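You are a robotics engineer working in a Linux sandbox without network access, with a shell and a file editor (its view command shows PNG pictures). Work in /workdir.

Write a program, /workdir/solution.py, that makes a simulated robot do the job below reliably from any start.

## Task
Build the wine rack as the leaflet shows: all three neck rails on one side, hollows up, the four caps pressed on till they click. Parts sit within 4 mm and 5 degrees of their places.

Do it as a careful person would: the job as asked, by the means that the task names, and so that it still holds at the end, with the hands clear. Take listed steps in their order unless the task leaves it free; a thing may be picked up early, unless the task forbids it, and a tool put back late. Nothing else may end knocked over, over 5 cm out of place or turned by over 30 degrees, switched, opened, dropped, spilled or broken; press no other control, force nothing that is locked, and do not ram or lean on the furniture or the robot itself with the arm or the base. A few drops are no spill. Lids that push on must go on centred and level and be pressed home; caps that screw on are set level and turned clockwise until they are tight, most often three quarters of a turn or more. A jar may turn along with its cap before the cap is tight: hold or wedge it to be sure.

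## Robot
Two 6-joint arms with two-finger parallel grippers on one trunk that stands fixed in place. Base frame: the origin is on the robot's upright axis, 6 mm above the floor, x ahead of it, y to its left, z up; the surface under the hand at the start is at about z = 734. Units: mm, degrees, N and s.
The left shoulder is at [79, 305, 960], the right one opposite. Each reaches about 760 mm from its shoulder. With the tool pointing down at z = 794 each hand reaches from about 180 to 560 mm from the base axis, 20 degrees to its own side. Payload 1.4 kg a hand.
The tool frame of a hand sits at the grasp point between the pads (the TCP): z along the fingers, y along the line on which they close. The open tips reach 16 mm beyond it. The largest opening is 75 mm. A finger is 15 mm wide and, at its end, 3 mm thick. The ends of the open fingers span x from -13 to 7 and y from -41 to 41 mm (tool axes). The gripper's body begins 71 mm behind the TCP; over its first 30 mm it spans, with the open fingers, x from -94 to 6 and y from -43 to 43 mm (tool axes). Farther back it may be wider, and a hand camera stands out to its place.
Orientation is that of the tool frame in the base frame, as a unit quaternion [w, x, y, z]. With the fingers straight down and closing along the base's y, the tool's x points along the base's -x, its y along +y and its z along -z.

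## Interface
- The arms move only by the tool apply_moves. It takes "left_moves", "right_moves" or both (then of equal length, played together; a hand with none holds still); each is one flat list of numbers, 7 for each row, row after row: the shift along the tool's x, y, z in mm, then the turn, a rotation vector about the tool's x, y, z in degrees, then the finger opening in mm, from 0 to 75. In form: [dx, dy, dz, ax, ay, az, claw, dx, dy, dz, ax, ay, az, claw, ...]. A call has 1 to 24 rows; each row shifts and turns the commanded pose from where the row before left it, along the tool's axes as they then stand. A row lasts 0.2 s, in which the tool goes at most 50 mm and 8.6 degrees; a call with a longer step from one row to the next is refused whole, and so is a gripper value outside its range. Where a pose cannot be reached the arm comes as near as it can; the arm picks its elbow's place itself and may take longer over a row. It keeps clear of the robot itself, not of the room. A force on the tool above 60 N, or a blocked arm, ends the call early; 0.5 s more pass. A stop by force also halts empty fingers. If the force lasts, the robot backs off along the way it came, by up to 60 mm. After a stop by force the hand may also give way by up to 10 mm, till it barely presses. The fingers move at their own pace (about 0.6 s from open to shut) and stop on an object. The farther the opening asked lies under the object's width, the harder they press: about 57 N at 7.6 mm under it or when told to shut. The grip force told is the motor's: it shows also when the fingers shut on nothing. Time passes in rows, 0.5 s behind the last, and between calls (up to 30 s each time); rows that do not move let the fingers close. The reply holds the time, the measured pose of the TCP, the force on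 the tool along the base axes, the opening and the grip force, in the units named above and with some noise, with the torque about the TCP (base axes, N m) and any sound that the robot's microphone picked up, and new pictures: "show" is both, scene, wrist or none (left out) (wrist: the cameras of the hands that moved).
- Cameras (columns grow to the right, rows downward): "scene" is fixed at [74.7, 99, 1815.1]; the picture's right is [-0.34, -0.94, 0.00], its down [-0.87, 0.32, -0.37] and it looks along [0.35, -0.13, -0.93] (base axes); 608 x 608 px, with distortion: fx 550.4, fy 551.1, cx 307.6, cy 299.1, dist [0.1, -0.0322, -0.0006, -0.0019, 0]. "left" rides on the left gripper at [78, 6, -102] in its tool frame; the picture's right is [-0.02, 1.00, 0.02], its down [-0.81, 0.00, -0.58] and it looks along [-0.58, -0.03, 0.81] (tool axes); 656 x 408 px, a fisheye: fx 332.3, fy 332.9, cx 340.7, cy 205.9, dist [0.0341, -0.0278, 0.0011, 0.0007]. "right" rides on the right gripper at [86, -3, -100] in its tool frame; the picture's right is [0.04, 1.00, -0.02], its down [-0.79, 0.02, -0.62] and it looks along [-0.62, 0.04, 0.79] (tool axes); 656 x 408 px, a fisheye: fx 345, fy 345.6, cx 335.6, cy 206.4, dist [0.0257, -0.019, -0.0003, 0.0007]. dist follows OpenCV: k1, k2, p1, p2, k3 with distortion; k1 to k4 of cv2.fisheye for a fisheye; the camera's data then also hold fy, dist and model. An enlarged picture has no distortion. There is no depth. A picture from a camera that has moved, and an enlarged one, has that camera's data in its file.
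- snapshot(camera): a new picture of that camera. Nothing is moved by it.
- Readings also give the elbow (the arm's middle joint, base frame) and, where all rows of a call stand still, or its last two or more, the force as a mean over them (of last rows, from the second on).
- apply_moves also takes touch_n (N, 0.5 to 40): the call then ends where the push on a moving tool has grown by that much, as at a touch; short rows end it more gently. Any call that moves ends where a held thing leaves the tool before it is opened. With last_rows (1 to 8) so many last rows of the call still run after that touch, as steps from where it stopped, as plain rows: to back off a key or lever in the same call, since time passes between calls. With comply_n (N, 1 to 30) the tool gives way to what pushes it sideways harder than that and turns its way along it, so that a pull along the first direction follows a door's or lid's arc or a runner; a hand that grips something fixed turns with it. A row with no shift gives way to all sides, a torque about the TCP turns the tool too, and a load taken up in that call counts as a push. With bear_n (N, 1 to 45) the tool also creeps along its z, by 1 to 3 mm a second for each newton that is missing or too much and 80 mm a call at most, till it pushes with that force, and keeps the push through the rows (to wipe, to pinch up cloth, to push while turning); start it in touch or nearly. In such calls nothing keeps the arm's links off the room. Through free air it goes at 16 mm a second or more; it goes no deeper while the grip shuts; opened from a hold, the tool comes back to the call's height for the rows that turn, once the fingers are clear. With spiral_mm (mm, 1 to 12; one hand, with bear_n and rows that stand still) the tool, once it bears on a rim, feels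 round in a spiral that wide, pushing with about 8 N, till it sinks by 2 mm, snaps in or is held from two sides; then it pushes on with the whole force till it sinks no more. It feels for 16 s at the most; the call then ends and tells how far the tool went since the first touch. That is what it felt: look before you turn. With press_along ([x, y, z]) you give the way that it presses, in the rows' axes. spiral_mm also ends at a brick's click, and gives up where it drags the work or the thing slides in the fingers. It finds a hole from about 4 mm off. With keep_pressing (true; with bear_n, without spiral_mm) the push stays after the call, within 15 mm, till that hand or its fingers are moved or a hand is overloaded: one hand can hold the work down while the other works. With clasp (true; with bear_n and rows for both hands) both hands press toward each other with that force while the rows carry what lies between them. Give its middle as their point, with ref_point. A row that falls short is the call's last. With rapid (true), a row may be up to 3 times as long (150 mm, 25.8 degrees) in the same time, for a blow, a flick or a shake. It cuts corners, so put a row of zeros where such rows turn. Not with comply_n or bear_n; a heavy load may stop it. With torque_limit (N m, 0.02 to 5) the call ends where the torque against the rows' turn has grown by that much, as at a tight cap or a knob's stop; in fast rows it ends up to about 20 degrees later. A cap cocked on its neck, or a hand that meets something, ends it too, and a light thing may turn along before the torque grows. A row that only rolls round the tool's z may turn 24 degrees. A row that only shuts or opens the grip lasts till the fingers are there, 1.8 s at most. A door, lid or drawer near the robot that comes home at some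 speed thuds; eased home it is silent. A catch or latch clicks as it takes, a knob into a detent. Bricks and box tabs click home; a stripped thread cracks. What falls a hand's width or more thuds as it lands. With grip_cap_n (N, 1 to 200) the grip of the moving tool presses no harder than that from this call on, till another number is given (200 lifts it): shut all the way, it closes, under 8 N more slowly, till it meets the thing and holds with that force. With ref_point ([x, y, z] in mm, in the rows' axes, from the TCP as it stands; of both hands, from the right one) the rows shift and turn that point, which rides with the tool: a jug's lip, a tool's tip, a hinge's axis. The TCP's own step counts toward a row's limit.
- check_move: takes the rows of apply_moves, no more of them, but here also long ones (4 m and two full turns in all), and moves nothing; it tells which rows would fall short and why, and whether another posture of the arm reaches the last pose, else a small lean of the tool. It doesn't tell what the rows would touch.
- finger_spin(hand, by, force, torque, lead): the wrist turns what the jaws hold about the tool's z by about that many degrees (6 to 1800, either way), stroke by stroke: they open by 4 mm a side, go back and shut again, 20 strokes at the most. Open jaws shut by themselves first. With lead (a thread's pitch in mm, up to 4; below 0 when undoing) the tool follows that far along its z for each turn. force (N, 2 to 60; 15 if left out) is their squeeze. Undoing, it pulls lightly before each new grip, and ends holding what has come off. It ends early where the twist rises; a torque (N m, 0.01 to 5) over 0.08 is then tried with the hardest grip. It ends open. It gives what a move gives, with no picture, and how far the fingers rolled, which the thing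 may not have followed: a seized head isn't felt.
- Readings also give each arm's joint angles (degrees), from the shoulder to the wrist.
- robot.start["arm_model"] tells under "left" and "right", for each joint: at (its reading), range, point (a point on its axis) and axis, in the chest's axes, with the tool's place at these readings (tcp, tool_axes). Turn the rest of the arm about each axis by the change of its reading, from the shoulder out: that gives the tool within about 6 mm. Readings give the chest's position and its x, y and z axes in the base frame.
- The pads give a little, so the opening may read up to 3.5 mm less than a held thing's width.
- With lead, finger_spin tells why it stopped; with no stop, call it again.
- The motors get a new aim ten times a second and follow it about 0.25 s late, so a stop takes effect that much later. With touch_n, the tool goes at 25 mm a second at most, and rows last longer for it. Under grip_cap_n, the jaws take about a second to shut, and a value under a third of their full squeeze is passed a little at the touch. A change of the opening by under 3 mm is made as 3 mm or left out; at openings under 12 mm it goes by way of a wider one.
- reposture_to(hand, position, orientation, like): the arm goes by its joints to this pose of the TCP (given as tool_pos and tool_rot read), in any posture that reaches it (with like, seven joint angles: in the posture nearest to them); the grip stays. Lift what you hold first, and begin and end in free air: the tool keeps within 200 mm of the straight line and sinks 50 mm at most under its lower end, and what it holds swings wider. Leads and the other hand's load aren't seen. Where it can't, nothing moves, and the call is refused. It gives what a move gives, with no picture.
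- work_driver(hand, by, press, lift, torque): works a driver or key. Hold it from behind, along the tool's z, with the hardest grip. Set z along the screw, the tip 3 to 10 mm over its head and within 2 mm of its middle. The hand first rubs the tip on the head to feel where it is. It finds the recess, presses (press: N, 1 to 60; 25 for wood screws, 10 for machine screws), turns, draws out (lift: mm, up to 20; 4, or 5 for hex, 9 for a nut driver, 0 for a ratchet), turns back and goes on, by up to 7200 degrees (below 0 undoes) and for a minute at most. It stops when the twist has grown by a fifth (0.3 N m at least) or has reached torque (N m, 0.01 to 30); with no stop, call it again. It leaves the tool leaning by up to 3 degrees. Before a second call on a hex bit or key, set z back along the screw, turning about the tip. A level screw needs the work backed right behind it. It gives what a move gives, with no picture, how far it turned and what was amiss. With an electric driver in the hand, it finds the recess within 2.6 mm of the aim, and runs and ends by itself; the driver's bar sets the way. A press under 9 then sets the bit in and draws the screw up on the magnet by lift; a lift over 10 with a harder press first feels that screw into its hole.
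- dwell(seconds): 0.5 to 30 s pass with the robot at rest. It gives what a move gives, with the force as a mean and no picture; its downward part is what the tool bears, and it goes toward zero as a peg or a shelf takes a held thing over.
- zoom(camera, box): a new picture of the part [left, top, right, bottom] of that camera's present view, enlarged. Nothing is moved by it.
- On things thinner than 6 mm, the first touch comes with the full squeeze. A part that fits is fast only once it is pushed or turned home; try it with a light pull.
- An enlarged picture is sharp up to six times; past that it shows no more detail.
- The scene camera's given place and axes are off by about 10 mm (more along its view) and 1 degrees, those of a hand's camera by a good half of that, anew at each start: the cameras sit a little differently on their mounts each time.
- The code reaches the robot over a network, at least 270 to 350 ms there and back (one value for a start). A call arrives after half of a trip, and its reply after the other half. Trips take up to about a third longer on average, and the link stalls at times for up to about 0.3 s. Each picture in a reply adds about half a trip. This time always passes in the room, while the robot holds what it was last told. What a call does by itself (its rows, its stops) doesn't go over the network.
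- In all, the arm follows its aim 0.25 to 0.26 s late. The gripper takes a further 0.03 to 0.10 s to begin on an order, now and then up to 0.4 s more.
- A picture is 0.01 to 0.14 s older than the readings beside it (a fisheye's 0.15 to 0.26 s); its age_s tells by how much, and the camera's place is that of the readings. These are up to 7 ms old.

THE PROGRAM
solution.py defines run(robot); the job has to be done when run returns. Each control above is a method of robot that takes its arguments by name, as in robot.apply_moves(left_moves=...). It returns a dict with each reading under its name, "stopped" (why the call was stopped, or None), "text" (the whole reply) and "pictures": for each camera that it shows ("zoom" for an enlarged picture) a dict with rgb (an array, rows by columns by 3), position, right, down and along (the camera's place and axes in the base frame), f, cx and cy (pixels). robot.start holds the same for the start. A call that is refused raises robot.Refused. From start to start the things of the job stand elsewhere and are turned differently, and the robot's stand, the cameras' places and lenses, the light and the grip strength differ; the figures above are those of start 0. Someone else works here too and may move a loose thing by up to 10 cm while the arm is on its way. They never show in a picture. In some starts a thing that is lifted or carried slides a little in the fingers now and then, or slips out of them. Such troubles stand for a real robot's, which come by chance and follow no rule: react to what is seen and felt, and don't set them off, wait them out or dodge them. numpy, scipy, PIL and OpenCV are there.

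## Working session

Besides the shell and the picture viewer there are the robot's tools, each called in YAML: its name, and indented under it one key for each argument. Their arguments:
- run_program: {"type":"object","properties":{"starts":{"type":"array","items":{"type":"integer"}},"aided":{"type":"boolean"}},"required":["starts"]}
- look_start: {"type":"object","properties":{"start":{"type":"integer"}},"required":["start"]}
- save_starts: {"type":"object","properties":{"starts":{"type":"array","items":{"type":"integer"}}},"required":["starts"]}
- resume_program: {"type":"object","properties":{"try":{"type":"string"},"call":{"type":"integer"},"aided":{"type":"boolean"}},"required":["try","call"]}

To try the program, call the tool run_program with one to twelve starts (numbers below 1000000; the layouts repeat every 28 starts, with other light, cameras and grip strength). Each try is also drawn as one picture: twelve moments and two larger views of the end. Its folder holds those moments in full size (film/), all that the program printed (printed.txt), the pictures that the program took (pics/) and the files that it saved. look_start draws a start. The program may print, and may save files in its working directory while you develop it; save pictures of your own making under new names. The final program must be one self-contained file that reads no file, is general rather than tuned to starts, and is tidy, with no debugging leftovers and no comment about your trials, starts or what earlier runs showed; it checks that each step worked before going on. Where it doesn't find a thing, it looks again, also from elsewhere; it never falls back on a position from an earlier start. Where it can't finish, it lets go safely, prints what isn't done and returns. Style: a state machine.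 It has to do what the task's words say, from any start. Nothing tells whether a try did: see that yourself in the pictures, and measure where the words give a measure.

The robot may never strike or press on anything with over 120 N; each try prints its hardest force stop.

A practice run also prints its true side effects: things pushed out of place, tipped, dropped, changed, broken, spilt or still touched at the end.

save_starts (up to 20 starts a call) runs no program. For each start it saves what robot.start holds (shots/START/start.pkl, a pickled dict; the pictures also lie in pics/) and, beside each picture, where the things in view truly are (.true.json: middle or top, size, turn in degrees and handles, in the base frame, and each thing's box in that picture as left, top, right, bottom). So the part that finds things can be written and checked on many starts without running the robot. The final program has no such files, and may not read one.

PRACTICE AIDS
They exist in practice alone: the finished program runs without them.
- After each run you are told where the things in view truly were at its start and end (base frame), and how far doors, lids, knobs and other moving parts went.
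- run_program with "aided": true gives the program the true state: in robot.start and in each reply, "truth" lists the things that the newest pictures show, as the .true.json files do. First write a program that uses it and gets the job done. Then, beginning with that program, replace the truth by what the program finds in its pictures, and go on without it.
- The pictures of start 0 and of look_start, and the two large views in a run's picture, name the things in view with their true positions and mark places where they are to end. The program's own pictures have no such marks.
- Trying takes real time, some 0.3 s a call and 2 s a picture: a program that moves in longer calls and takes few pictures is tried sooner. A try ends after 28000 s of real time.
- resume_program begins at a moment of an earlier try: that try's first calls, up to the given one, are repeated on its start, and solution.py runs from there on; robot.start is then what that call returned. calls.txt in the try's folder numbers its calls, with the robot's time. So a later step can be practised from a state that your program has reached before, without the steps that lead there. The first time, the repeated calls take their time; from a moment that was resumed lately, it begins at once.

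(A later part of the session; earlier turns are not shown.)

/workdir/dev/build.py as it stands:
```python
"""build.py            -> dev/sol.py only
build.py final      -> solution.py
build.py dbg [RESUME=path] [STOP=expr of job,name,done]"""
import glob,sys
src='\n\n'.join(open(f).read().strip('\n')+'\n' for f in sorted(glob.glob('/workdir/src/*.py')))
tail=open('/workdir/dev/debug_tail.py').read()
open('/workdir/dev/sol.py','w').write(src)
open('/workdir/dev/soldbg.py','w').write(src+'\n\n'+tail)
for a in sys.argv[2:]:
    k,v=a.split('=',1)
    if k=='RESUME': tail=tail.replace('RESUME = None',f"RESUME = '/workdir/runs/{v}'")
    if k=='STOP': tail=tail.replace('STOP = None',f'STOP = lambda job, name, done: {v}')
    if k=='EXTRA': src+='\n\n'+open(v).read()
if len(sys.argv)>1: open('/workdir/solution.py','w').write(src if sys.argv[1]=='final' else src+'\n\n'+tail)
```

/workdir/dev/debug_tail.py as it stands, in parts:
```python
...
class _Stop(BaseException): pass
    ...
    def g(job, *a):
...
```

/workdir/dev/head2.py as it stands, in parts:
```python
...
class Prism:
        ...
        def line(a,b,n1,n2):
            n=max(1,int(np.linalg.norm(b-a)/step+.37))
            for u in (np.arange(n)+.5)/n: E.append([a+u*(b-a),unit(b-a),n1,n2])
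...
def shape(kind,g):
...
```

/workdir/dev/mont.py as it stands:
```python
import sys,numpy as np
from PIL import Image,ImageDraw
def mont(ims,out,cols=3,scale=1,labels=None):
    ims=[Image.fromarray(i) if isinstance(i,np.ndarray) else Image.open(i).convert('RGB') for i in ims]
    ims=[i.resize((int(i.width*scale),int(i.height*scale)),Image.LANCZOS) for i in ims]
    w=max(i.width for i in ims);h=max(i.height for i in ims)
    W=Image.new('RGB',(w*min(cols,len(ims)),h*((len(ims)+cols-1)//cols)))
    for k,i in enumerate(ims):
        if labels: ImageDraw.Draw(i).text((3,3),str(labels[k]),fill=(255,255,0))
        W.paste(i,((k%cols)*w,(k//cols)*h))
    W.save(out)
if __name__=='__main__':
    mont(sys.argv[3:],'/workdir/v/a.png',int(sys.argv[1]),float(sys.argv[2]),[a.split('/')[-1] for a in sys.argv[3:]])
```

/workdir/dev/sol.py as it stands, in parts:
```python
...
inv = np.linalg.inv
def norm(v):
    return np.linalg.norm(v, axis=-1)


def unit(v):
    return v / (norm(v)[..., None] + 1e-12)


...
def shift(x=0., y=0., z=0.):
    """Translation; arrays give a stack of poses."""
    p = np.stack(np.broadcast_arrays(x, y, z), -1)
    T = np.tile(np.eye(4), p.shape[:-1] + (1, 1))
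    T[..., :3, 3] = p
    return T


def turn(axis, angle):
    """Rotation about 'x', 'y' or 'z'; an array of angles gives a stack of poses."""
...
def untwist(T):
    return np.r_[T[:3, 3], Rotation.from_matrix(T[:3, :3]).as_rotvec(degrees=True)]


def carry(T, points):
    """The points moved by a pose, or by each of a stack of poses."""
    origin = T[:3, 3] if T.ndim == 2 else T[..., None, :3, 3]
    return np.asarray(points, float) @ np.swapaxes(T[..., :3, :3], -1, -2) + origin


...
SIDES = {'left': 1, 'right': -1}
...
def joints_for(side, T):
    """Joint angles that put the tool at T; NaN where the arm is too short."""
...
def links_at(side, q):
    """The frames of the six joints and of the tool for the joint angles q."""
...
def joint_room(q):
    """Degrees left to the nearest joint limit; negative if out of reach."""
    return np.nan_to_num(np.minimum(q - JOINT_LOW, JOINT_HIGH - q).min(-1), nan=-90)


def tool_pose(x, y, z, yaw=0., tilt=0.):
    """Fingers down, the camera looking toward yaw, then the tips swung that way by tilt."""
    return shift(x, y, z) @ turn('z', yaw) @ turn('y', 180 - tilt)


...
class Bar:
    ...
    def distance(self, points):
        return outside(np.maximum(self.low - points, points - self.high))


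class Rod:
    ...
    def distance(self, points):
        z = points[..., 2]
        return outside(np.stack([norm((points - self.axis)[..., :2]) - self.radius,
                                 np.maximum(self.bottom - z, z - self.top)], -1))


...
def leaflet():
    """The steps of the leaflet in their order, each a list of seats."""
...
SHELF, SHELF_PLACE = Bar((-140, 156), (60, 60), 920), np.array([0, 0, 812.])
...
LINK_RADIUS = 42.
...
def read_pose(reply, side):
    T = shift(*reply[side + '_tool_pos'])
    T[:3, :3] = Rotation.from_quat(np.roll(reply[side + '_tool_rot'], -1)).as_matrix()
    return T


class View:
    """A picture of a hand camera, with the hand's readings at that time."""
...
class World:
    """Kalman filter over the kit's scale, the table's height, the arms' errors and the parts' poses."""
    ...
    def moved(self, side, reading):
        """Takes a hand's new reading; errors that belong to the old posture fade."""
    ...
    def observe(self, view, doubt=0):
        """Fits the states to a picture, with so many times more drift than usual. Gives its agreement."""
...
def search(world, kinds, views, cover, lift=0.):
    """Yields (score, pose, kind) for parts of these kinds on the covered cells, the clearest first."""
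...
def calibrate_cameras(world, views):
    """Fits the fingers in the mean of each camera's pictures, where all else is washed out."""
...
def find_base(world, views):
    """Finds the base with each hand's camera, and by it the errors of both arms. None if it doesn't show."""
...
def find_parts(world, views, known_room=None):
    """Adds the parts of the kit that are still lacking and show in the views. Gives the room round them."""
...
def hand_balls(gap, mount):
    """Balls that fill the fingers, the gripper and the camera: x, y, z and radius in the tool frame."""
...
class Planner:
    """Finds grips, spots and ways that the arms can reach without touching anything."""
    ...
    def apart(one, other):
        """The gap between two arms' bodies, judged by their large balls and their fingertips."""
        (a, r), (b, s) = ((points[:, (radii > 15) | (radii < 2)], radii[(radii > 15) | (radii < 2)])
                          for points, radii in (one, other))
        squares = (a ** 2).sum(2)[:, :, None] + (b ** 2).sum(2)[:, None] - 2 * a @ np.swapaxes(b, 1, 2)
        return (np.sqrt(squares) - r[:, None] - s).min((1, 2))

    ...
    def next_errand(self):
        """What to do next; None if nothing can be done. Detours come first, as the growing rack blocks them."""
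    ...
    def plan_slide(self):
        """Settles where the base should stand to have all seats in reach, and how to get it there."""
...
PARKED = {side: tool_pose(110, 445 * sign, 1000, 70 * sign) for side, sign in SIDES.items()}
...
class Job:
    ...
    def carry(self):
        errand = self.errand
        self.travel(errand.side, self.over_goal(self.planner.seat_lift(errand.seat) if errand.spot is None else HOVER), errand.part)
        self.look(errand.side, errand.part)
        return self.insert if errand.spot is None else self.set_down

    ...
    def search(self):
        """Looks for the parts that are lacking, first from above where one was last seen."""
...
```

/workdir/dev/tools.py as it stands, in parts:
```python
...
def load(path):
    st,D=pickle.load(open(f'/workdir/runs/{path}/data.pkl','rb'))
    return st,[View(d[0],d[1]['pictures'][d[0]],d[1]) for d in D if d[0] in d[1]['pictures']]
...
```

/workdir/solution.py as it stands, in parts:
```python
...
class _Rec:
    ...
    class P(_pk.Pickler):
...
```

```bash
cd /workdir/dev && cat > probe_col.py <<'EOF'
import pickle,time
def run(robot):
    rng=np.random.default_rng(int(abs(robot.start['left_tool_pos'][0]*10)))
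    here={s:read_pose(robot.start,s) for s in SIDES}
    mounts={s:inv(here[s])@View(s,robot.start['pictures'][s],robot.start).pose for s in SIDES}
    def body(side,q,gap):
        links,balls=links_at(side,q[None]),hand_balls(gap,mounts[side])
        arm=np.concatenate([np.linspace(a[:,:3,3],b[:,:3,3],n,False,axis=1) for a,b,n in zip(links[1:],links[2:],(5,6,2))],1)
        return np.concatenate([carry(links[6],balls[:,:3]),arm],1),np.r_[balls[:,3],[LINK_RADIUS]*13]
    def rows(side,poses,gap):
        poses=[here[side]]+poses
        return np.c_[[untwist(inv(a)@b) for a,b in zip(poses,poses[1:])],np.full(len(poses)-1,gap)].ravel().tolist()
    out=[];t=time.time()
    while time.time()-t<330:
        if len(out)%2==0:
            side=rng.choice(list(SIDES));sg=SIDES[side];gap=float(rng.choice([22,40]))
            for _ in range(10000):
                x,y,z,yaw,tilt,lean=rng.uniform((160,-150,735,-150,-45,-25),(340,480,950,150,50,25))
                T=tool_pose(x,y*sg,z,yaw,tilt)@turn('x',lean);P=[shift(90,0,1000-z)@T,shift(90)@T,T]
                q=joints_for(side,np.array(P))
                if joint_room(q).min()<3: continue
                p,r=body(side,q[-1],gap);d=(SHELF.distance(p-SHELF_PLACE)-r).min()
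                if -12<d<35: break
            kw={side+'_moves':rows(side,P,gap)};Q={side:q[-1]}
        else:
            gap=30.
            for _ in range(10000):
                Q={};P={}
                for side,sg in SIDES.items():
                    x,y,z,yaw,tilt=rng.uniform((230,-200,780,-130,-10),(560,300,950,130,50))
                    T=tool_pose(x,y*sg,z,yaw,tilt);q=joints_for(side,T);Q[side]=q
                    P[side]=[links_at(side,np.nan_to_num(q)+[a*sg,0,0,0,0,0])[6] for a in(25,10,0)]
                if min(joint_room(q) for q in Q.values())<3: continue
                if Q['left'][0]-Q['right'][0]<-130: continue
                d=[Planner.apart(body('left',Q['left']+[a,0,0,0,0,0],gap),body('right',Q['right']-[a,0,0,0,0,0],gap))[0] for a in (0,5,10,25)]
                if 5<d[0]<110 and min(d[1:])>d[0]: break
            kw={s+'_moves':rows(s,P[s],gap) for s in SIDES}
        try: text=robot.check_move(**kw)['text']
        except robot.Refused as e: text='REFUSED '+str(e)
        out.append((Q,gap,text))
    pickle.dump((mounts,out),open('col.pkl','wb'))
    print(len(out),'\n'*3000)
EOF
python build.py && cat sol.py probe_col.py > ../solution.py && cat > t22.py <<'EOF'
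from rt import *
import resource
rss=lambda:resource.getrusage(resource.RUSAGE_SELF).ru_maxrss//1024
print('import',rss())
st,views=load(sys.argv[1]);print('load',rss());t=time.time()
w=World({s:read_pose(st,s) for s in SIDES})
calibrate_cameras(w,views);print('cal',rss(),time.time()-t)
b=find_base(w,views);print('base',rss(),time.time()-t)
room=find_parts(w,views);print('parts',rss(),time.time()-t)
for v in views: w.observe(v)
print('obs',rss(),time.time()-t)
for h in SIDES: w.moved(h,PARKED[h])
pl=Planner(w,room,leaflet());pl.plan_slide();print('slide',rss(),time.time()-t)
pl.slide=None;pl.next_errand();print('err',rss(),time.time()-t)
EOF
python t22.py 009_start31; tail -5 ../runs/012_start3/printed.txt; tail -3 ../runs/012_start3/calls.txt | cut -c1-200
```

```text
import 116
load 132
cal 193 0.6510648727416992
base 423 15.402878999710083
parts 560 37.241185426712036
obs 560 39.231460094451904
slide 811 46.79907774925232
err 811 48.9758095741272
  33 r2 gap75.1 F[-0.4 0.4 0.1] 
  34 r7 gap75.1 F[2.6 -0.2 1.1] 
  35 r2 gap75.1 F[2.3 -0.1 0.9] 
  36 r12 gap75.1 F[3.7 0.1 1.6] 
  37 r11 gap75.1 F[-1.2 0.7 -0.9] 
35 69.6 s apply_moves
36 73.0 s apply_moves
37 76.0 s apply_moves
```

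run_program:
  starts: [0,1,2]

```text
start 0: the program ran to its end; ended at 367 s after 1203 calls; force stops 0; side effects: none; picture: runs/013_start0/film.png
truly, at the start (base frame, mm): wine rack base middle [449.0, -85.0, 769.0], turned 171.0 degrees; neck rail middle [327.0, 251.0, 750.0], turned 79.0 degrees; bottle rail middle [525.0, 303.0, 750.0], turned -109.0 degrees; rack upright middle [361.0, -239.0, 801.0], turned -77.0 degrees; rack upright middle [336.0, -273.0, 801.0], turned -86.0 degrees; rack upright middle [312.0, -302.0, 801.0], turned 180.0 degrees; rack upright middle [288.0, -358.0, 801.0], turned 76.0 degrees; neck rail middle [419.0, 295.0, 750.0], turned -114.0 degrees; bottle rail middle [455.0, 265.0, 750.0], turned 66.0 degrees; rack upright middle [400.0, -264.0, 801.0], turned 81.0 degrees; rack upright middle [379.0, -312.0, 801.0], turned 131.0 degrees; rack upright middle [367.0, -349.0, 801.0], turned 162.0 degrees; rack upright middle [348.0, -384.0, 801.0], turned 164.0 degrees; neck rail middle [561.0, 239.0, 750.0], turned 76.0 degrees; bottle rail middle [595.0, 126.0, 750.0], turned -105.0 degrees; side tie middle [201.0, -264.0, 739.0], turned -105.0 degrees
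truly, at the end (base frame, mm): wine rack base middle [449.0, -85.0, 769.0], turned 171.0 degrees; neck rail middle [327.0, 251.0, 750.0], turned 79.0 degrees; bottle rail middle [525.0, 303.0, 750.0], turned -109.0 degrees; rack upright middle [361.0, -239.0, 801.0], turned -77.0 degrees; rack upright middle [336.0, -273.0, 801.0], turned -86.0 degrees; rack upright middle [312.0, -302.0, 801.0], turned 180.0 degrees; rack upright middle [288.0, -358.0, 801.0], turned 76.0 degrees; neck rail middle [419.0, 295.0, 750.0], turned -114.0 degrees; bottle rail middle [455.0, 265.0, 750.0], turned 66.0 degrees; rack upright middle [400.0, -264.0, 801.0], turned 81.0 degrees; rack upright middle [379.0, -312.0, 801.0], turned 131.0 degrees; rack upright middle [367.0, -349.0, 801.0], turned 162.0 degrees; rack upright middle [348.0, -384.0, 801.0], turned 164.0 degrees; neck rail middle [561.0, 239.0, 750.0], turned 76.0 degrees; bottle rail middle [595.0, 126.0, 750.0], turned -105.0 degrees; side tie middle [201.0, -264.0, 739.0], turned -105.0 degrees

start 1: the program ran to its end; ended at 388 s after 1092 calls; force stops 0; side effects: none; picture: runs/013_start1/film.png
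truly, at the start (base frame, mm): wine rack base middle [611.0, 2.0, 783.0], turned -168.0 degrees; neck rail middle [216.0, 456.0, 763.0], turned -80.0 degrees; bottle rail middle [544.0, 390.0, 763.0], turned -85.0 degrees; rack upright middle [353.0, -178.0, 816.0], turned 172.0 degrees; rack upright middle [363.0, -260.0, 816.0], turned -17.0 degrees; rack upright middle [391.0, -280.0, 816.0], turned -90.0 degrees; rack upright middle [401.0, -338.0, 816.0], turned 118.0 degrees; neck rail middle [421.0, 199.0, 763.0], turned -18.0 degrees; bottle rail middle [369.0, 379.0, 763.0], turned -91.0 degrees; rack upright middle [410.0, -192.0, 816.0], turned -103.0 degrees; rack upright middle [438.0, -214.0, 816.0], turned 86.0 degrees; rack upright middle [437.0, -280.0, 816.0], turned 152.0 degrees; rack upright middle [457.0, -314.0, 816.0], turned -26.0 degrees; neck rail middle [458.0, 357.0, 763.0], turned 96.0 degrees; bottle rail middle [499.0, 387.0, 763.0], turned -82.0 degrees; side tie middle [220.0, -184.0, 752.0], turned 88.0 degrees
truly, at the end (base frame, mm): wine rack base middle [611.0, 2.0, 783.0], turned -168.0 degrees; neck rail middle [216.0, 456.0, 763.0], turned -80.0 degrees; bottle rail middle [544.0, 390.0, 763.0], turned -85.0 degrees; rack upright middle [353.0, -178.0, 816.0], turned 172.0 degrees; rack upright middle [363.0, -260.0, 816.0], turned -17.0 degrees; rack upright middle [391.0, -280.0, 816.0], turned -90.0 degrees; rack upright middle [401.0, -338.0, 816.0], turned 118.0 degrees; neck rail middle [421.0, 199.0, 763.0], turned -18.0 degrees; bottle rail middle [369.0, 379.0, 763.0], turned -91.0 degrees; rack upright middle [410.0, -192.0, 816.0], turned -103.0 degrees; rack upright middle [438.0, -214.0, 816.0], turned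 86.0 degrees; rack upright middle [437.0, -280.0, 816.0], turned 152.0 degrees; rack upright middle [457.0, -314.0, 816.0], turned -26.0 degrees; neck rail middle [458.0, 357.0, 763.0], turned 96.0 degrees; bottle rail middle [499.0, 387.0, 763.0], turned -82.0 degrees; side tie middle [220.0, -184.0, 752.0], turned 88.0 degrees

start 2: the program ran to its end; ended at 385 s after 1130 calls; force stops 0; side effects: none; picture: runs/013_start2/film.png
truly, at the start (base frame, mm): wine rack base middle [447.0, 75.0, 784.0], turned 176.0 degrees; neck rail middle [523.0, 392.0, 763.0], turned -101.0 degrees; bottle rail middle [398.0, 377.0, 763.0], turned 73.0 degrees; rack upright middle [387.0, -149.0, 817.0], turned -114.0 degrees; rack upright middle [401.0, -186.0, 817.0], turned -117.0 degrees; rack upright middle [390.0, -233.0, 817.0], turned 42.0 degrees; rack upright middle [348.0, -294.0, 817.0], turned 21.0 degrees; neck rail middle [346.0, 482.0, 763.0], turned 88.0 degrees; bottle rail middle [468.0, 407.0, 763.0], turned -98.0 degrees; rack upright middle [459.0, -148.0, 817.0], turned -19.0 degrees; rack upright middle [429.0, -212.0, 817.0], turned -39.0 degrees; rack upright middle [436.0, -247.0, 817.0], turned 77.0 degrees; rack upright middle [410.0, -299.0, 817.0], turned 140.0 degrees; neck rail middle [579.0, 366.0, 763.0], turned -102.0 degrees; bottle rail middle [612.0, 322.0, 763.0], turned -103.0 degrees; side tie middle [264.0, -216.0, 752.0], turned -99.0 degrees
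truly, at the end (base frame, mm): wine rack base middle [447.0, 75.0, 784.0], turned 176.0 degrees; neck rail middle [523.0, 392.0, 763.0], turned -101.0 degrees; bottle rail middle [398.0, 377.0, 763.0], turned 73.0 degrees; rack upright middle [387.0, -149.0, 817.0], turned -114.0 degrees; rack upright middle [401.0, -186.0, 817.0], turned -117.0 degrees; rack upright middle [390.0, -233.0, 817.0], turned 42.0 degrees; rack upright middle [348.0, -294.0, 817.0], turned 21.0 degrees; neck rail middle [346.0, 482.0, 763.0], turned 88.0 degrees; bottle rail middle [468.0, 407.0, 763.0], turned -98.0 degrees; rack upright middle [459.0, -148.0, 817.0], turned -19.0 degrees; rack upright middle [429.0, -212.0, 817.0], turned -39.0 degrees; rack upright middle [436.0, -247.0, 817.0], turned 77.0 degrees; rack upright middle [410.0, -299.0, 817.0], turned 140.0 degrees; neck rail middle [579.0, 366.0, 763.0], turned -102.0 degrees; bottle rail middle [612.0, 322.0, 763.0], turned -103.0 degrees; side tie middle [264.0, -216.0, 752.0], turned -99.0 degrees
```

```bash
cd /workdir/dev && cat > t23.py <<'EOF'
from tools import *
import re,collections
D=[]
for n in range(3):
    m,out=pickle.load(open(f'../runs/013_start{n}/col.pkl','rb'));D+=[(m,*o) for o in out]
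C=collections.Counter(re.sub(r'-?\d+\.\d+','N',d[3])[:330] for d in D)
for k,v in C.most_common(14): print(v,repr(k))
EOF
python t23.py
```

```text
2387 'every row is in reach'
264 "left hand would fall short: row 3 (row 3: the arm would meet the robot's body; short by N mm and N degrees; no clear posture reaches the last pose from here; it does with the tool turned by [N, N, N] degrees about the base axes)"
215 "right hand would fall short: row 3 (row 3: the arm would meet the robot's body; short by N mm and N degrees; no clear posture reaches the last pose from here; it does with the tool turned by [N, N, N] degrees about the base axes)"
137 'left hand would fall short: row 3 (row 3: the arm would meet the other arm; short by N mm and N degrees; another posture of the arm reaches the last pose)\nright hand would fall short: row 3 (row 3: the arm would meet the other arm; short by N mm and N degrees; another posture of the arm reaches the last pose)'
98 "left hand would fall short: row 3 (row 3: the arm would meet the robot's body; short by N mm and N degrees; no clear posture reaches the last pose from here)"
90 "right hand would fall short: row 3 (row 3: the arm would meet the robot's body; short by N mm and N degrees; no clear posture reaches the last pose from here)"
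70 'left hand would fall short: row 3 (row 3: the arm would meet the other arm; short by N mm and N degrees; another posture of the arm reaches the last pose)'
45 'right hand would fall short: row 3 (row 3: the arm would meet the other arm; short by N mm and N degrees; another posture of the arm reaches the last pose)'
14 "right hand would fall short: row 2, 3 (row 2: the arm would meet the robot's body; short by N mm and N degrees; no clear posture reaches the last pose from here; it does with the tool turned by [N, N, N] degrees about the base axes)"
13 'right hand would fall short: row 1 (row 1: joint 4 at its end (1 is at the shoulder); short by N mm and N degrees; another posture of the arm reaches the last pose)'
10 "left hand would fall short: row 2, 3 (row 2: the arm would meet the robot's body; short by N mm and N degrees; no clear posture reaches the last pose from here; it does with the tool turned by [N, N, N] degrees about the base axes)"
9 'right hand would fall short: row 1, 3 (row 1: joint 4 at its end (1 is at the shoulder); short by N mm and N degrees; no clear posture reaches the last pose from here; it does with the tool turned by [N, N, N] degrees about the base axes)'
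7 "right hand would fall short: row 1, 2, 3 (row 1: the arm would meet the robot's body; short by N mm and N degrees; no clear posture reaches the last pose from here; it does with the tool turned by [N, N, N] degrees about the base axes)"
6 "left hand would fall short: row 2, 3 (row 2: the arm would meet the robot's body; short by N mm and N degrees; no clear posture reaches the last pose from here)"
```

```bash
cd /workdir/dev && cat > t23.py <<'EOF'
from tools import *
import re,collections
D=[]
for n in range(3):
    m,out=pickle.load(open(f'../runs/013_start{n}/col.pkl','rb'));D+=[(m,*o) for o in out]
def body(mounts,side,q,gap):
    links,balls=links_at(side,q[None]),hand_balls(gap,mounts[side])
    arm=np.concatenate([np.linspace(a[:,:3,3],b[:,:3,3],n,False,axis=1) for a,b,n in zip(links[1:],links[2:],(5,6,2))],1)
    return np.concatenate([carry(links[6],balls[:,:3]),arm],1),np.r_[balls[:,3],[LINK_RADIUS]*13]
names=['body']*12+['mot1','mot2','mot3','cam','st1','st2']+['finger']*54+['upper']*5+['fore']*6+['wrist']*2
if __name__=='__main__':
  S=collections.defaultdict(list)
  for m,Q,gap,t in D:
    ok=t.startswith('every')
    if not ok and not re.search(r'short: row 3 \(row 3: the arm would meet',t): continue
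    if len(Q)==1:
        (s,q),=Q.items();p,r=body(m,s,q,gap);d=(SHELF.distance(p-SHELF_PLACE)-r)[0];S['shelf',names[d.argmin()]].append((d.min(),ok))
    else:
        (a,r),(b,s)=(body(m,k,Q[k],gap) for k in SIDES);d=norm(a[0][:,None]-b[0])-r[:,None]-s;i,j=np.unravel_index(d.argmin(),d.shape)
        S[tuple(sorted((names[i],names[j])))].append((d.min(),ok))
  for k,v in sorted(S.items()):
    v=np.array(v);bad=v[v[:,1]==0,0];good=v[v[:,1]==1,0]
    if len(v)>8: print(k,len(bad),len(good),'bad top',np.sort(bad)[::-1][:8].round(),'good low',np.sort(good)[:8].round())
EOF
python t23.py
```

```text
('body', 'body') 24 259 bad top [88. 63. 49. 49. 37. 34. 32. 31.] good low [ 5.  7.  7.  9.  9.  9. 10. 10.]
('body', 'cam') 25 241 bad top [103.  98.  96.  92.  92.  91.  88.  72.] good low [ 5.  5.  7.  7. 10. 13. 13. 16.]
('body', 'finger') 74 196 bad top [86. 74. 69. 55. 54. 50. 50. 49.] good low [-16. -10.  -4.  -3.  -2.   2.   5.   5.]
('body', 'fore') 10 39 bad top [60. 40. 36. 33. 20. 17. 13. 13.] good low [28. 32. 37. 38. 38. 50. 56. 59.]
('body', 'mot2') 6 6 bad top [34. 29. 15. 14. 12.  7.] good low [ 34.  45.  61.  70.  73. 107.]
('body', 'mot3') 15 18 bad top [26. 23. 21. 19. 19. 17. 17. 16.] good low [16. 25. 29. 30. 30. 38. 38. 42.]
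('body', 'st1') 2 40 bad top [24. 13.] good low [ 6.  8.  9. 11. 22. 23. 25. 27.]
('body', 'upper') 2 9 bad top [50.  6.] good low [ 64.  71.  80.  84.  86.  93.  96. 107.]
('body', 'wrist') 46 100 bad top [87. 74. 71. 67. 62. 57. 55. 53.] good low [16. 20. 23. 33. 35. 37. 38. 40.]
('cam', 'cam') 0 43 bad top [] good low [ 5. 23. 24. 25. 31. 31. 33. 40.]
('cam', 'finger') 13 137 bad top [94. 73. 31. 24. 24. 12.  9.  6.] good low [-24. -15. -11. -11. -11.  -9.  -4.  -2.]
('cam', 'st1') 3 39 bad top [52. 24. 11.] good low [ 5. 14. 22. 23. 27. 30. 38. 42.]
('cam', 'wrist') 8 35 bad top [104.  87.  26.  25.  20.  19.  19.  16.] good low [ 8. 10. 16. 29. 36. 37. 40. 46.]
('finger', 'st1') 6 17 bad top [ 80.  54.  19.  15.   8. -10.] good low [-6. 14. 20. 22. 23. 29. 31. 34.]
('fore', 'wrist') 38 124 bad top [108. 103.  84.  73.  64.  61.  61.  59.] good low [ 6.  7.  8.  9. 11. 11. 12. 13.]
('shelf', 'body') 126 68 bad top [27. 25. 24. 23. 21. 21. 21. 19.] good low [11. 13. 13. 14. 14. 15. 16. 19.]
('shelf', 'cam') 120 593 bad top [34. 34. 33. 31. 29. 27. 26. 23.] good low [-12. -12. -12. -12. -12. -12. -11. -11.]
('shelf', 'finger') 358 317 bad top [34. 34. 33. 33. 32. 32. 32. 32.] good low [-10.  -9.  -8.  -6.  -3.  -3.  -2.  -2.]
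('shelf', 'mot3') 6 17 bad top [ 10.  -1.  -2.  -6.  -9. -10.] good low [ 2.  3.  5.  8.  9. 10. 12. 12.]
('shelf', 'st1') 17 16 bad top [23.  8.  7.  6.  4.  4.  2.  1.] good low [-10.  -6.  -4.   3.   8.  16.  19.  19.]
('shelf', 'wrist') 3 12 bad top [ 12.   2. -10.] good low [ 2. 10. 12. 16. 21. 24. 26. 28.]
('upper', 'wrist') 9 11 bad top [56. 52. 42. 38. 37. 16. 14. 14.] good low [43. 64. 64. 67. 79. 88. 95. 97.]
('wrist', 'wrist') 6 13 bad top [50. 46. 19. 18. 13.  7.] good low [18. 36. 59. 59. 66. 70. 72. 77.]
```

```bash
cd /workdir/dev && cat > t24.py <<'EOF'
from t23 import *
from scipy.optimize import minimize
A=[];B=[]
for m,Q,gap,t in D:
    ok=t.startswith('every')
    if not ok and not re.search(r'short: row 3 \(row 3: the arm would meet',t): continue
    if len(Q)==1:
        if not ok and 'other arm' in t: continue
        (s,q),=Q.items();A.append((np.array(links_at(s,q)),ok,gap))
    else:
        if not ok and 'other arm' not in t: continue
        B.append((np.array(links_at('left',Q['left'])),np.array(links_at('right',Q['right'])),ok))
LA=np.array([a[0] for a in A]);yA=np.array([a[1] for a in A])*2.-1
L1=np.array([b[0] for b in B]);L2=np.array([b[1] for b in B]);yB=np.array([b[2] for b in B])*2.-1
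init=[(6,0,0,0,20),(6,-20,25,-35,25),(6,-20,-25,-35,25),(6,-44,20,-86,45),(6,-44,-20,-86,45),(6,-44,0,-140,40),(6,88,0,-110,20),(6,30,0,-125,20),
 (3,0,0,0,45),(3,0,0,74,45),(3,-60,0,74,40),(3,-50,0,30,35),(2,0,0,60,42),(2,0,0,130,42),(2,0,0,200,42),(2,0,0,0,50),(1,0,0,80,42),(1,0,0,170,42)]
fr=np.array([i[0] for i in init]);x0=np.r_[np.array([i[1:] for i in init],float).ravel(),156,812,872]
def place(L,c): return (L[:,fr,:3,:3]@c[:,:,None])[...,0]+L[:,fr,:3,3]
def f(x,sc,ret=False):
    P=x[:-3].reshape(-1,4);c,r=P[:,:3],P[:,3];g=np.zeros_like(P);gs=np.zeros(3)
    p=place(LA,c);hi=np.array([x[-3],458,x[-1]]);lo=np.array([-140,-458,x[-2]])
    v=p-np.clip(p,lo,hi);d=norm(v)-r;u=unit(v)
    w=np.exp(-(d-d.min(1,keepdims=True))/sc);dA=d.min(1)-sc*np.log(w.sum(1));w/=w.sum(1,keepdims=True)
    def L(d,y):
        s=1/(1+np.exp(np.clip(-y*d/sc,-50,50)));return -np.log(.01+.99*s).sum(),-.99*s*(1-s)*y/sc/(.01+.99*s)
    l1,k=L(dA,yA);k=k[:,None]*w
    g[:,:3]+=np.einsum('nk,nkij,nki->kj',k,LA[:,fr,:3,:3],u);g[:,3]-=k.sum(0)
    gs[0]=-(k*np.maximum(u[...,0],0)).sum();gs[1]=-(k*np.minimum(u[...,2],0)).sum();gs[2]=-(k*np.maximum(u[...,2],0)).sum()
    v=place(L1,c)[:,:,None]-place(L2,c)[:,None];d=norm(v)-r[:,None]-r;u=unit(v);m=d.min((1,2))
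    w=np.exp(-(d-m[:,None,None])/sc);dB=m-sc*np.log(w.sum((1,2)));w/=w.sum((1,2),keepdims=True)
    l2,k=L(dB,yB);k=k[:,None,None]*w
    g[:,:3]+=np.einsum('nkij,nki->kj',L1[:,fr,:3,:3],(k[...,None]*u).sum(2))-np.einsum('nkij,nki->kj',L2[:,fr,:3,:3],(k[...,None]*u).sum(1));g[:,3]-=k.sum((0,1))+k.sum((0,2))
    if ret: return dA,dB
    return l1+l2+((x-x0)**2).sum()/2/25**2,np.r_[g.ravel(),gs]+(x-x0)/25**2
x=x0
for sc in (10,5,3,2,1.2):
    x=minimize(f,x,args=(sc,),jac=True,method='L-BFGS-B',options=dict(maxiter=200)).x
    dA,dB=f(x,sc,True);print(sc,(dA*yA<0).sum(),len(dA),(dB*yB<0).sum(),len(dB))
print(np.c_[fr,x[:-3].reshape(-1,4)].round(),x[-3:]);print(np.sort(dA[yA<0])[::-1][:10],np.sort(dB[yB<0])[::-1][:10]);print(np.sort(dA[yA>0])[:10],np.sort(dB[yB>0])[:10])
EOF
time python t24.py
```

```text
Traceback (most recent call last):
  File "/workdir/dev/t24.py", line 37, in <module>
    x=minimize(f,x,args=(sc,),jac=True,method='L-BFGS-B',options=dict(maxiter=200)).x
      ~~~~~~~~^^^^^^^^^^^^^^^^^^^^^^^^^^^^^^^^^^^^^^^^^^^^^^^^^^^^^^^^^^^^^^^^^^^^^
  File "/workdir/dev/t24.py", line 21, in f
    p=place(LA,c);hi=np.array([x[-3],458,x[-1]]);lo=np.array([-140,-458,x[-2]])
  File "/workdir/dev/t24.py", line 18, in place
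    def place(L,c): return (L[:,fr,:3,:3]@c[:,:,None])[...,0]+L[:,fr,:3,3]
                           ~~~~~~~~~~~~~~~~~~~~~~~~~~~~~~~~~~^~~~~~~~~~~~~
ValueError: operands could not be broadcast together with shapes (1659,18,3) (18,1659,3) 

real	0m0.949s
user	0m0.914s
sys	0m0.028s
```

```bash
cd /workdir/dev && sed -i 's/+L\[:,fr,:3,3\]/+L[:,fr][...,:3,3]/' t24.py && time python t24.py
```

```text
10 185 1659 97 1632
5 163 1659 77 1632
3 157 1659 68 1632
2 156 1659 67 1632
1.2 174 1659 58 1632
[[   6.  -11.  -10.   -6.   23.]
 [   6.   -7.   44.  -45.   14.]
 [   6.  -12.  -30.  -56.   30.]
 [   6.  -83.   47.  -61.   11.]
 [   6.  -85.  -43.  -71.   10.]
 [   6.  -58.   10. -123.   29.]
 [   6.   79.   -2. -127.   11.]
 [   6.   38.   -2. -112.    5.]
 [   3.   -2.   -0.    7.   46.]
 [   3.  -16.   -4.   72.   27.]
 [   3.  -71.    1.   74.   35.]
 [   3.  -75.    1.   39.   19.]
 [   2.  -34.   25.   57.   44.]
 [   2.    2.   -1.  133.   22.]
 [   2.   -1.   -2.  210.   40.]
 [   2.  -33.  -30.   27.   45.]
 [   1.   -6.    0.    3.   92.]
 [   1.   19.    3.  167.   43.]] [167.18 781.23 866.36]
[6.44 6.27 6.11 5.59 5.32 5.29 4.36 4.24 3.84 3.77] [59.44 45.93 45.61 38.27 30.36 19.16 18.61 15.34 13.88 13.02]
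[-14.22 -12.39 -11.2  -10.7  -10.7  -10.54  -9.9   -8.62  -7.63  -7.51] [-31.23 -23.84 -23.39 -21.05 -18.62 -17.12 -14.1  -12.91 -12.33 -11.6 ]
real	0m44.829s
user	0m40.696s
sys	0m4.102s
```

```bash
cd /workdir/dev && cat > t25.py <<'EOF'
from t23 import *
ims=[np.full((600,600,3),255,np.uint8) for _ in range(3)]
for im in ims: cv2.rectangle(im,(0,int((980-872)*2.4)),(int((156-100)*2.4),int((980-812)*2.4)),(0,0,0))
rows=[]
for m,Q,gap,t in D:
    ok=t.startswith('every')
    if len(Q)>1 or not ok and not re.search(r"short: row 3 \(row 3: the arm would meet the rob",t): continue
    (s,q),=Q.items();p,r=body(m,s,q,gap);d=(SHELF.distance(p-SHELF_PLACE)-r)[0];i=d.argmin()
    k={'finger':0,'body':1,'cam':2}.get(names[i])
    if k is None: continue
    P=p[0,i];cv2.circle(ims[k],(int((P[0]-100)*2.4),int((980-P[2])*2.4)),2,(0,160,0) if ok else (255,0,0),-1)
    if k==0: rows.append((d.min(),ok,gap,*P,*hand_balls(gap,m[s])[i,:3],*carry(inv(links_at(s,q)[6]),np.clip(P,(-140,-460,812),(156,460,872))),float((re.findall(r'short by (\S+)',t)+[0])[0])))
mont(ims,'/workdir/v/a.png',3,1,[0,1,2])
rows=np.array(sorted(rows));print(rows[rows[:,1]==1][:12].round());print(rows[rows[:,1]==0][-16:].round())
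EOF
python t25.py
```

```text
[[ -10.    1.   40.  153.  441.  865.    2.   27.  -26.    2.   27.  -26.    0.]
 [  -9.    1.   22.  154.  463.  844.   -2.   23.  -52.    0.   22.  -51.    0.]
 [  -8.    1.   22.  157.  443.  876.   -2.   23.  -52.    0.   25.  -49.    0.]
 [  -6.    1.   40.  152.  101.  865.   -5.  -22.   14.   -5.  -22.   15.    0.]
 [  -3.    1.   22.  154.   69.  868.    5.   13.   14.    5.   13.   14.    0.]
 [  -3.    1.   22.  155. -459.  866.   -5.   14.    2.   -5.   14.    2.    0.]
 [  -2.    1.   40.  149.  459.  821.    5.   22.   14.    5.   22.   14.    0.]
 [  -2.    1.   40.  160.  179.  872.    2.  -27.  -26.    5.  -26.  -28.    0.]
 [  -2.    1.   40.  155.  -89.  870.    5.   22.   14.    5.   22.   15.    0.]
 [  -2.    1.   40.  155.  -29.  872.   -5.   22.   14.   -5.   22.   14.    0.]
 [  -2.    1.   40.  149.  465.  870.    2.   27.  -26.    3.   22.  -27.    0.]
 [  -1.    1.   40.  143.  463.  871.    4.   23.   -6.    6.   24.   -8.    0.]]
[[  28.    0.   40.  188.  331.  877.    3.   24.  -15.   34.   33.  -15.   23.]
 [  28.    0.   22.  163.  216.  901.    5.   13.   14.   15.   29.   38.   22.]
 [  28.    0.   40.  178. -269.  892.    5.  -22.   14.   32.  -32.   22.   17.]
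 [  28.    0.   40.  162.  267.  901.    5.  -22.   14.   11.  -32.   42.   17.]
 [  29.    0.   40.  155.  274.  903.    5.   22.   14.   17.   30.   42.   39.]
 [  30.    0.   22.  174. -225.  898.    5.  -13.   14.   22.   -9.   41.   10.]
 [  31.    0.   40.  179.  234.  895.   -5.   22.   14.  -23.   36.   38.   15.]
 [  31.    0.   22.  168. -374.  903.   -5.   13.   14.  -26.   19.   40.   23.]
 [  32.    0.   22.  185.  269.  887.    5.   13.   14.   34.   19.   29.   22.]
 [  32.    0.   40.  144.  163.  905.   -5.   22.   14.  -19.   21.   45.   20.]
 [  32.    0.   22.  159.  322.  906.   -5.   13.   14.  -16.   17.   46.   72.]
 [  32.    0.   22.  190. -379.  849.    5.  -13.   14.   34.  -30.   17.    7.]
 [  33.    0.   22.  153.  414.  906.    5.   13.   14.   14.   10.   47.   11.]
 [  33.    0.   40.  144.  411.  907.   -5.  -22.   14.  -24.  -31.   42.   22.]
 [  34.    0.   40.  185. -308.  892.    5.   22.   14.   35.   33.   30.   37.]
 [  34.    0.   22.  165.  349.  906.    5.  -13.   14.   36.  -13.   31.   22.]]
```

View /workdir/v/a.png

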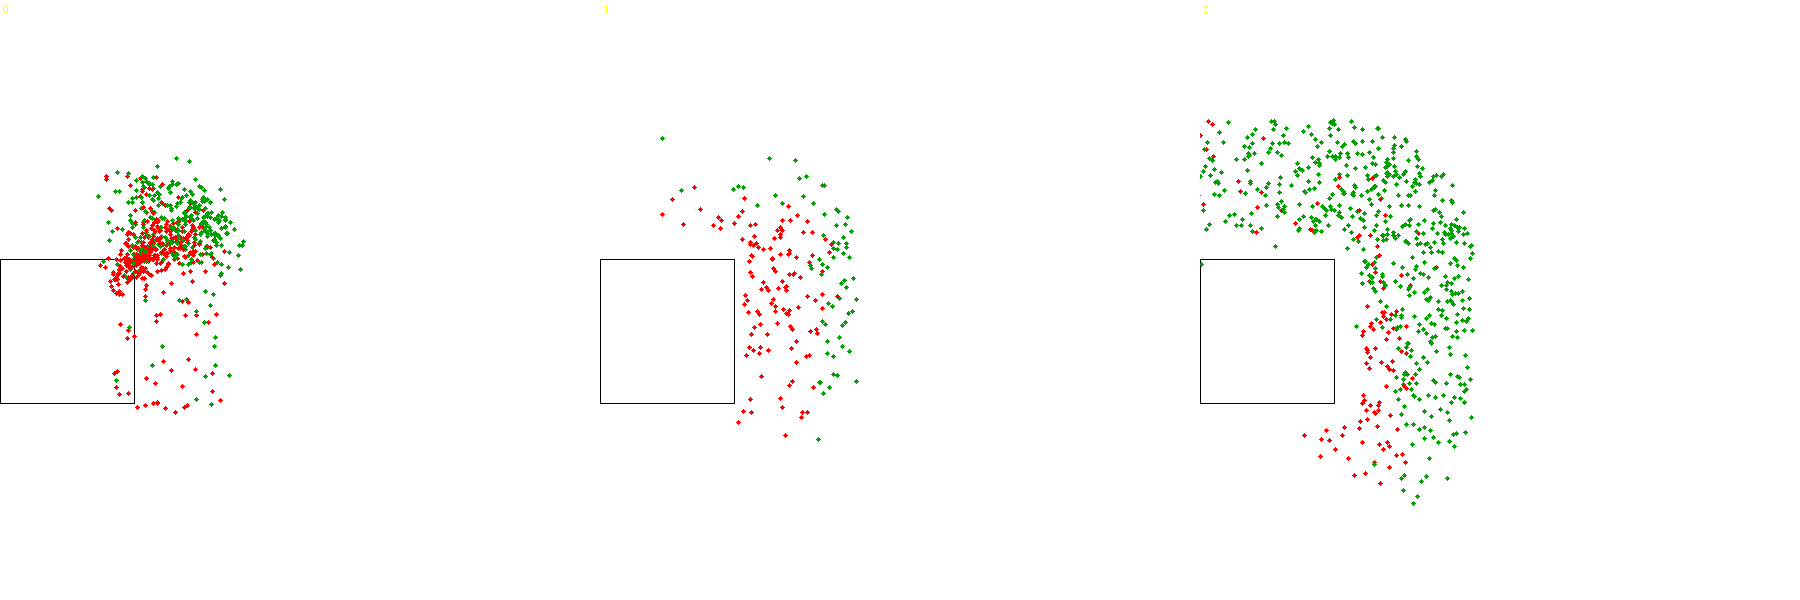

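```bash
cd /workdir/dev && cat > t24.py <<'EOF'
from t23 import *
from scipy.optimize import minimize
A=[];B=[]
for m,Q,gap,t in D:
    ok=t.startswith('every')
    if not ok and not re.search(r'short: row 3 \(row 3: the arm would meet',t): continue
    if len(Q)==1:
        if not ok and 'other arm' in t: continue
        (s,q),=Q.items();A.append((np.array(links_at(s,q)),ok,gap,SIDES[s]))
    else:
        if not ok and 'other arm' not in t: continue
        B.append((np.array(links_at('left',Q['left'])),np.array(links_at('right',Q['right'])),ok))
LA=np.array([a[0] for a in A]);yA=np.array([a[1] for a in A])*2.-1;sg=np.array([a[3] for a in A]);gp=np.array([a[2] for a in A])
L1=np.array([b[0] for b in B]);L2=np.array([b[1] for b in B]);yB=np.array([b[2] for b in B])*2.-1
init=[(6,0,3,12,5,1),(6,0,-3,12,5,-1),(6,-5,8,-20,10,1),(6,-5,-8,-20,10,-1),(6,-8,15,-52,18,1),(6,-8,-15,-52,18,-1),(6,-45,15,-52,18,1),(6,-45,-15,-52,18,-1),
 (6,-78,28,-86,25,0),(6,-78,-28,-86,25,0),(6,-10,28,-86,25,0),(6,-10,-28,-86,25,0),(6,-44,0,-130,40,0),(6,88,0,-110,20,0),(6,30,0,-125,20,0),
 (3,0,0,0,45,0),(3,0,0,74,45,0),(3,-70,0,74,40,0),(3,-60,0,30,30,0),(2,-30,0,60,42,0),(2,-20,0,130,32,0),(2,0,0,200,42,0),(2,0,0,0,50,0),(1,0,0,80,42,0),(1,0,0,170,42,0)]
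fr=np.array([i[0] for i in init]);gs_=np.array([i[5] for i in init]);x0=np.r_[np.array([i[1:5] for i in init],float).ravel(),60,900,60,70,960,55]
def place(L,c,gap): return (L[:,fr,:3,:3]@(c+np.multiply.outer(gap/2,gs_)[...,None]*Y)[...,None])[...,0]+L[:,fr][...,:3,3]
def f(x,sc,ret=False):
    P=x[:-6].reshape(-1,4);c,r=P[:,:3],P[:,3];g=np.zeros_like(P);ped=x[-6:].reshape(2,3)
    p=place(LA,c,gp);hi=np.array([156,458,872]);lo=np.array([-140,-458,812])
    v=np.stack([p-np.clip(p,lo,hi)]+[p-np.c_[0*sg+a,300*sg,0*sg+z][:,None] for a,z,_ in ped],2);d=norm(v)-r[:,None]-np.r_[0,ped[:,2]];u=unit(v);m=d.min((1,2))
    w=np.exp(-(d-m[:,None,None])/sc*2);dA=m-sc/2*np.log(w.sum((1,2)));w/=w.sum((1,2),keepdims=True)
    def L(d,y):
        s=1/(1+np.exp(np.clip(-y*d/sc,-50,50)));return -np.log(.01+.99*s).sum(),-.99*s*(1-s)*y/sc/(.01+.99*s)
    l1,k=L(dA,yA);k=k[:,None,None]*w
    g[:,:3]+=np.einsum('nkij,nki->kj',LA[:,fr,:3,:3],(k[...,None]*u).sum(2));g[:,3]-=k.sum((0,2))
    gs=np.c_[-(k[...,None]*u).sum((0,1))[1:,[0,2]],-k.sum((0,1))[1:]].ravel()
    v=place(L1,c,30.)[:,:,None]-place(L2,c,30.)[:,None];d=norm(v)-r[:,None]-r;u=unit(v);m=d.min((1,2))
    w=np.exp(-(d-m[:,None,None])/sc*2);dB=m-sc/2*np.log(w.sum((1,2)));w/=w.sum((1,2),keepdims=True)
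    l2,k=L(dB,yB);k=k[:,None,None]*w
    g[:,:3]+=np.einsum('nkij,nki->kj',L1[:,fr,:3,:3],(k[...,None]*u).sum(2))-np.einsum('nkij,nki->kj',L2[:,fr,:3,:3],(k[...,None]*u).sum(1));g[:,3]-=k.sum((0,1))+k.sum((0,2))
    if ret: return dA,dB
    return l1+l2+((x-x0)**2).sum()/2/12**2,np.r_[g.ravel(),gs]+(x-x0)/12**2
x=x0
for sc in (6,3,2,1.2):
    x=minimize(f,x,args=(sc,),jac=True,method='L-BFGS-B',options=dict(maxiter=150)).x
    dA,dB=f(x,sc,True);print(sc,(dA*yA<0).sum(),len(dA),(dB*yB<0).sum(),len(dB))
print(np.c_[fr,x[:-6].reshape(-1,4),gs_].round(),x[-6:]);print(np.sort(dA[yA<0])[::-1][:10],np.sort(dB[yB<0])[::-1][:10]);print(np.sort(dA[yA>0])[:10],np.sort(dB[yB>0])[:10])
EOF
time python t24.py
```

```text
6 122 1659 82 1632
3 97 1659 75 1632
2 97 1659 73 1632
1.2 97 1659 65 1632
[[   6.   -5.    3.    5.    3.    1.]
 [   6.    4.   -1.    3.    4.   -1.]
 [   6.    1.   25.   -8.    9.    1.]
 [   6.    2.  -28.  -12.   10.   -1.]
 [   6.    8.   39.  -50.    6.    1.]
 [   6.   -2.  -19.  -65.   21.   -1.]
 [   6.  -43.    7.  -58.    6.    1.]
 [   6.  -49.  -41.  -36.    3.   -1.]
 [   6.  -84.   48.  -66.   12.    0.]
 [   6.  -86.  -55.  -78.    9.    0.]
 [   6.  -14.   59.  -85.   11.    0.]
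 [   6.   -4.  -56.  -72.   13.    0.]
 [   6.  -69.   16. -129.   27.    0.]
 [   6.   87.   -2. -136.   10.    0.]
 [   6.   43.    4. -140.   10.    0.]
 [   3.  -11.   -2.    5.   46.    0.]
 [   3.   -3.   -7.   84.   24.    0.]
 [   3.  -76.   -4.   74.   30.    0.]
 [   3.  -68.  -12.   37.   24.    0.]
 [   2.  -52.   -4.   53.   62.    0.]
 [   2.  -20.    4.  132.   26.    0.]
 [   2.   -3.   -1.  207.   39.    0.]
 [   2.   -2.   -1.   -2.   46.    0.]
 [   1.    4.   -0.  107.   14.    0.]
 [   1.    2.    0.  175.   47.    0.]] [ 53.73 901.77  51.47  64.69 980.82  62.76]
[13.09 12.92 11.7  10.17 10.13 10.03  9.39  9.35  8.39  7.45] [57.86 50.76 44.12 38.92 28.89 22.76 17.21 16.04 15.74 14.17]
[-9.83 -8.72 -8.1  -7.27 -6.63 -6.22 -6.15 -5.94 -4.54 -4.5 ] [-40.33 -22.1  -20.67 -17.42 -14.36 -12.41 -11.9  -11.85  -8.59  -8.42]
real	0m55.697s
user	0m51.827s
sys	0m3.719s
```

```bash
cd /workdir/dev && sed -e 's/gp=np.array(\[a\[2\] for a in A\])/gp=np.full(len(A),75.)/; s/c,30\.)/c,75.)/g' t24.py > t24b.py && python t24b.py > /tmp/a.txt & 
cd /workdir/dev && sleep 1 && sed -e 's/^A=\[\];B=\[\]/from rt import ck\nD=[(ck(r,9999).world,*o) for n,r in enumerate(("012_start0","011_start1")) for o in pickle.load(open(f"..\/runs\/013_start{n}\/col.pkl","rb"))[1]]\nA=[];B=[]/; s/links_at(/m.links(/g' t24b.py > t24c.py && python t24c.py; wait; head -4 /tmp/a.txt; tail -2 /tmp/a.txt
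```

```text
6 104 1111 67 1093
3 83 1111 58 1093
2 77 1111 55 1093
1.2 69 1111 48 1093
[[   6.   -7.    2.    5.   -0.    1.]
 [   6.   -0.   -7.   -2.    3.   -1.]
 [   6.   -0.   16.  -13.    4.    1.]
 [   6.   -7.   -3.  -21.   15.   -1.]
 [   6.   12.   19.  -65.    3.    1.]
 [   6.   -4.   -6.  -57.   10.   -1.]
 [   6.  -32.   29.  -64.    2.    1.]
 [   6.  -37.  -22.  -47.    5.   -1.]
 [   6.  -89.   44.  -83.   17.    0.]
 [   6.  -83.  -57.  -78.   10.    0.]
 [   6.  -13.   27.  -97.   18.    0.]
 [   6.   -2.  -47.  -77.   21.    0.]
 [   6.  -40.   -5. -139.   30.    0.]
 [   6.   85.    1. -135.   15.    0.]
 [   6.   42.   10. -157.    6.    0.]
 [   3.   -6.    3.    6.   47.    0.]
 [   3.   -9.   -5.   85.   30.    0.]
 [   3.  -74.   -2.   74.   32.    0.]
 [   3.  -75.    1.   28.   15.    0.]
 [   2.  -15.  -16.   44.   52.    0.]
 [   2.  -16.    2.  140.   31.    0.]
 [   2.    1.   -3.  213.   39.    0.]
 [   2.    0.    0.   -0.   50.    0.]
 [   1.    3.   -9.  104.   17.    0.]
 [   1.    1.   -0.  170.   43.    0.]] [ 51.41 899.35  50.32  66.57 977.65  60.16]
[17.7  14.25 10.65 10.59  9.51  9.29  9.09  9.07  7.74  6.99] [58.29 37.17 27.01 18.6  15.41  9.84  9.25  9.13  9.02  5.83]
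[-17.84 -11.86 -10.67  -7.94  -6.05  -5.85  -5.43  -5.36  -4.07  -3.95] [-40.34 -33.76 -15.72 -14.87 -14.76 -13.41 -11.26 -10.31  -9.24  -9.11]
6 116 1659 81 1632
3 105 1659 78 1632
2 101 1659 69 1632
1.2 92 1659 64 1632
[13.44 12.74 12.38 10.56 10.22 10.07  9.86  9.09  8.23  8.02] [51.16 44.27 39.94 38.93 29.58 25.56 20.39 18.42 11.96 11.49]
[-13.04  -6.47  -5.54  -5.33  -5.21  -4.58  -4.11  -3.53  -3.51  -3.4 ] [-47.81 -31.25 -26.85 -21.49 -19.79 -16.93 -16.02 -13.99 -12.05 -11.87]
```

```bash
cd /workdir/dev && cat > t25.py <<'EOF'
from t23 import *
G=np.stack(np.meshgrid(np.arange(-150,150,3.),np.arange(-105,106,3.),np.arange(-200,50,3.),indexing='ij'),-1).astype(np.float32)
ims=[]
for g0 in (22,40):
  cnt=np.zeros(G.shape[:3],int)
  for m,Q,gap,t in D:
    ok=t.startswith('every')
    if len(Q)>1 or gap!=g0 or not ok and not re.search(r"short: row 3 \(row 3: the arm would meet the rob",t): continue
    (s,q),=Q.items();T=links_at(s,q)[6]
    if not ok:
        a,b=map(float,re.findall(r'short by (\S+) mm and (\S+)',t)[0])
        if b>1: continue
        continue
    P=G@T[:3,:3].T.astype(np.float32)+T[:3,3].astype(np.float32)
    cnt+=(P[...,0]<156)&(P[...,2]<872)&(P[...,2]>812)&(abs(P[...,1])<440)
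  solid=cnt==0
  for z in (5,-20,-45,-70,-95,-125):
    ims.append(cv2.resize((255-200*solid[:,:,int((z+200)/3)]-60*(cnt[:,:,int((z+200)/3)]==1)).astype(np.uint8),None,fx=3,fy=3,interpolation=cv2.INTER_NEAREST)[...,None].repeat(3,2))
    for k in range(0,300,50): cv2.line(ims[-1],(0,k),(213,k),(255,0,0) if k==150 else (0,200,200))
    for k in range(5,210,50): cv2.line(ims[-1],(k,0),(k,300),(255,0,0) if k==105 else (0,200,200))
mont(ims,'/workdir/v/a.png',6,1,[5,-20,-45,-70,-95,-125]*2)
EOF
python t25.py
```

```text
(no output)
```

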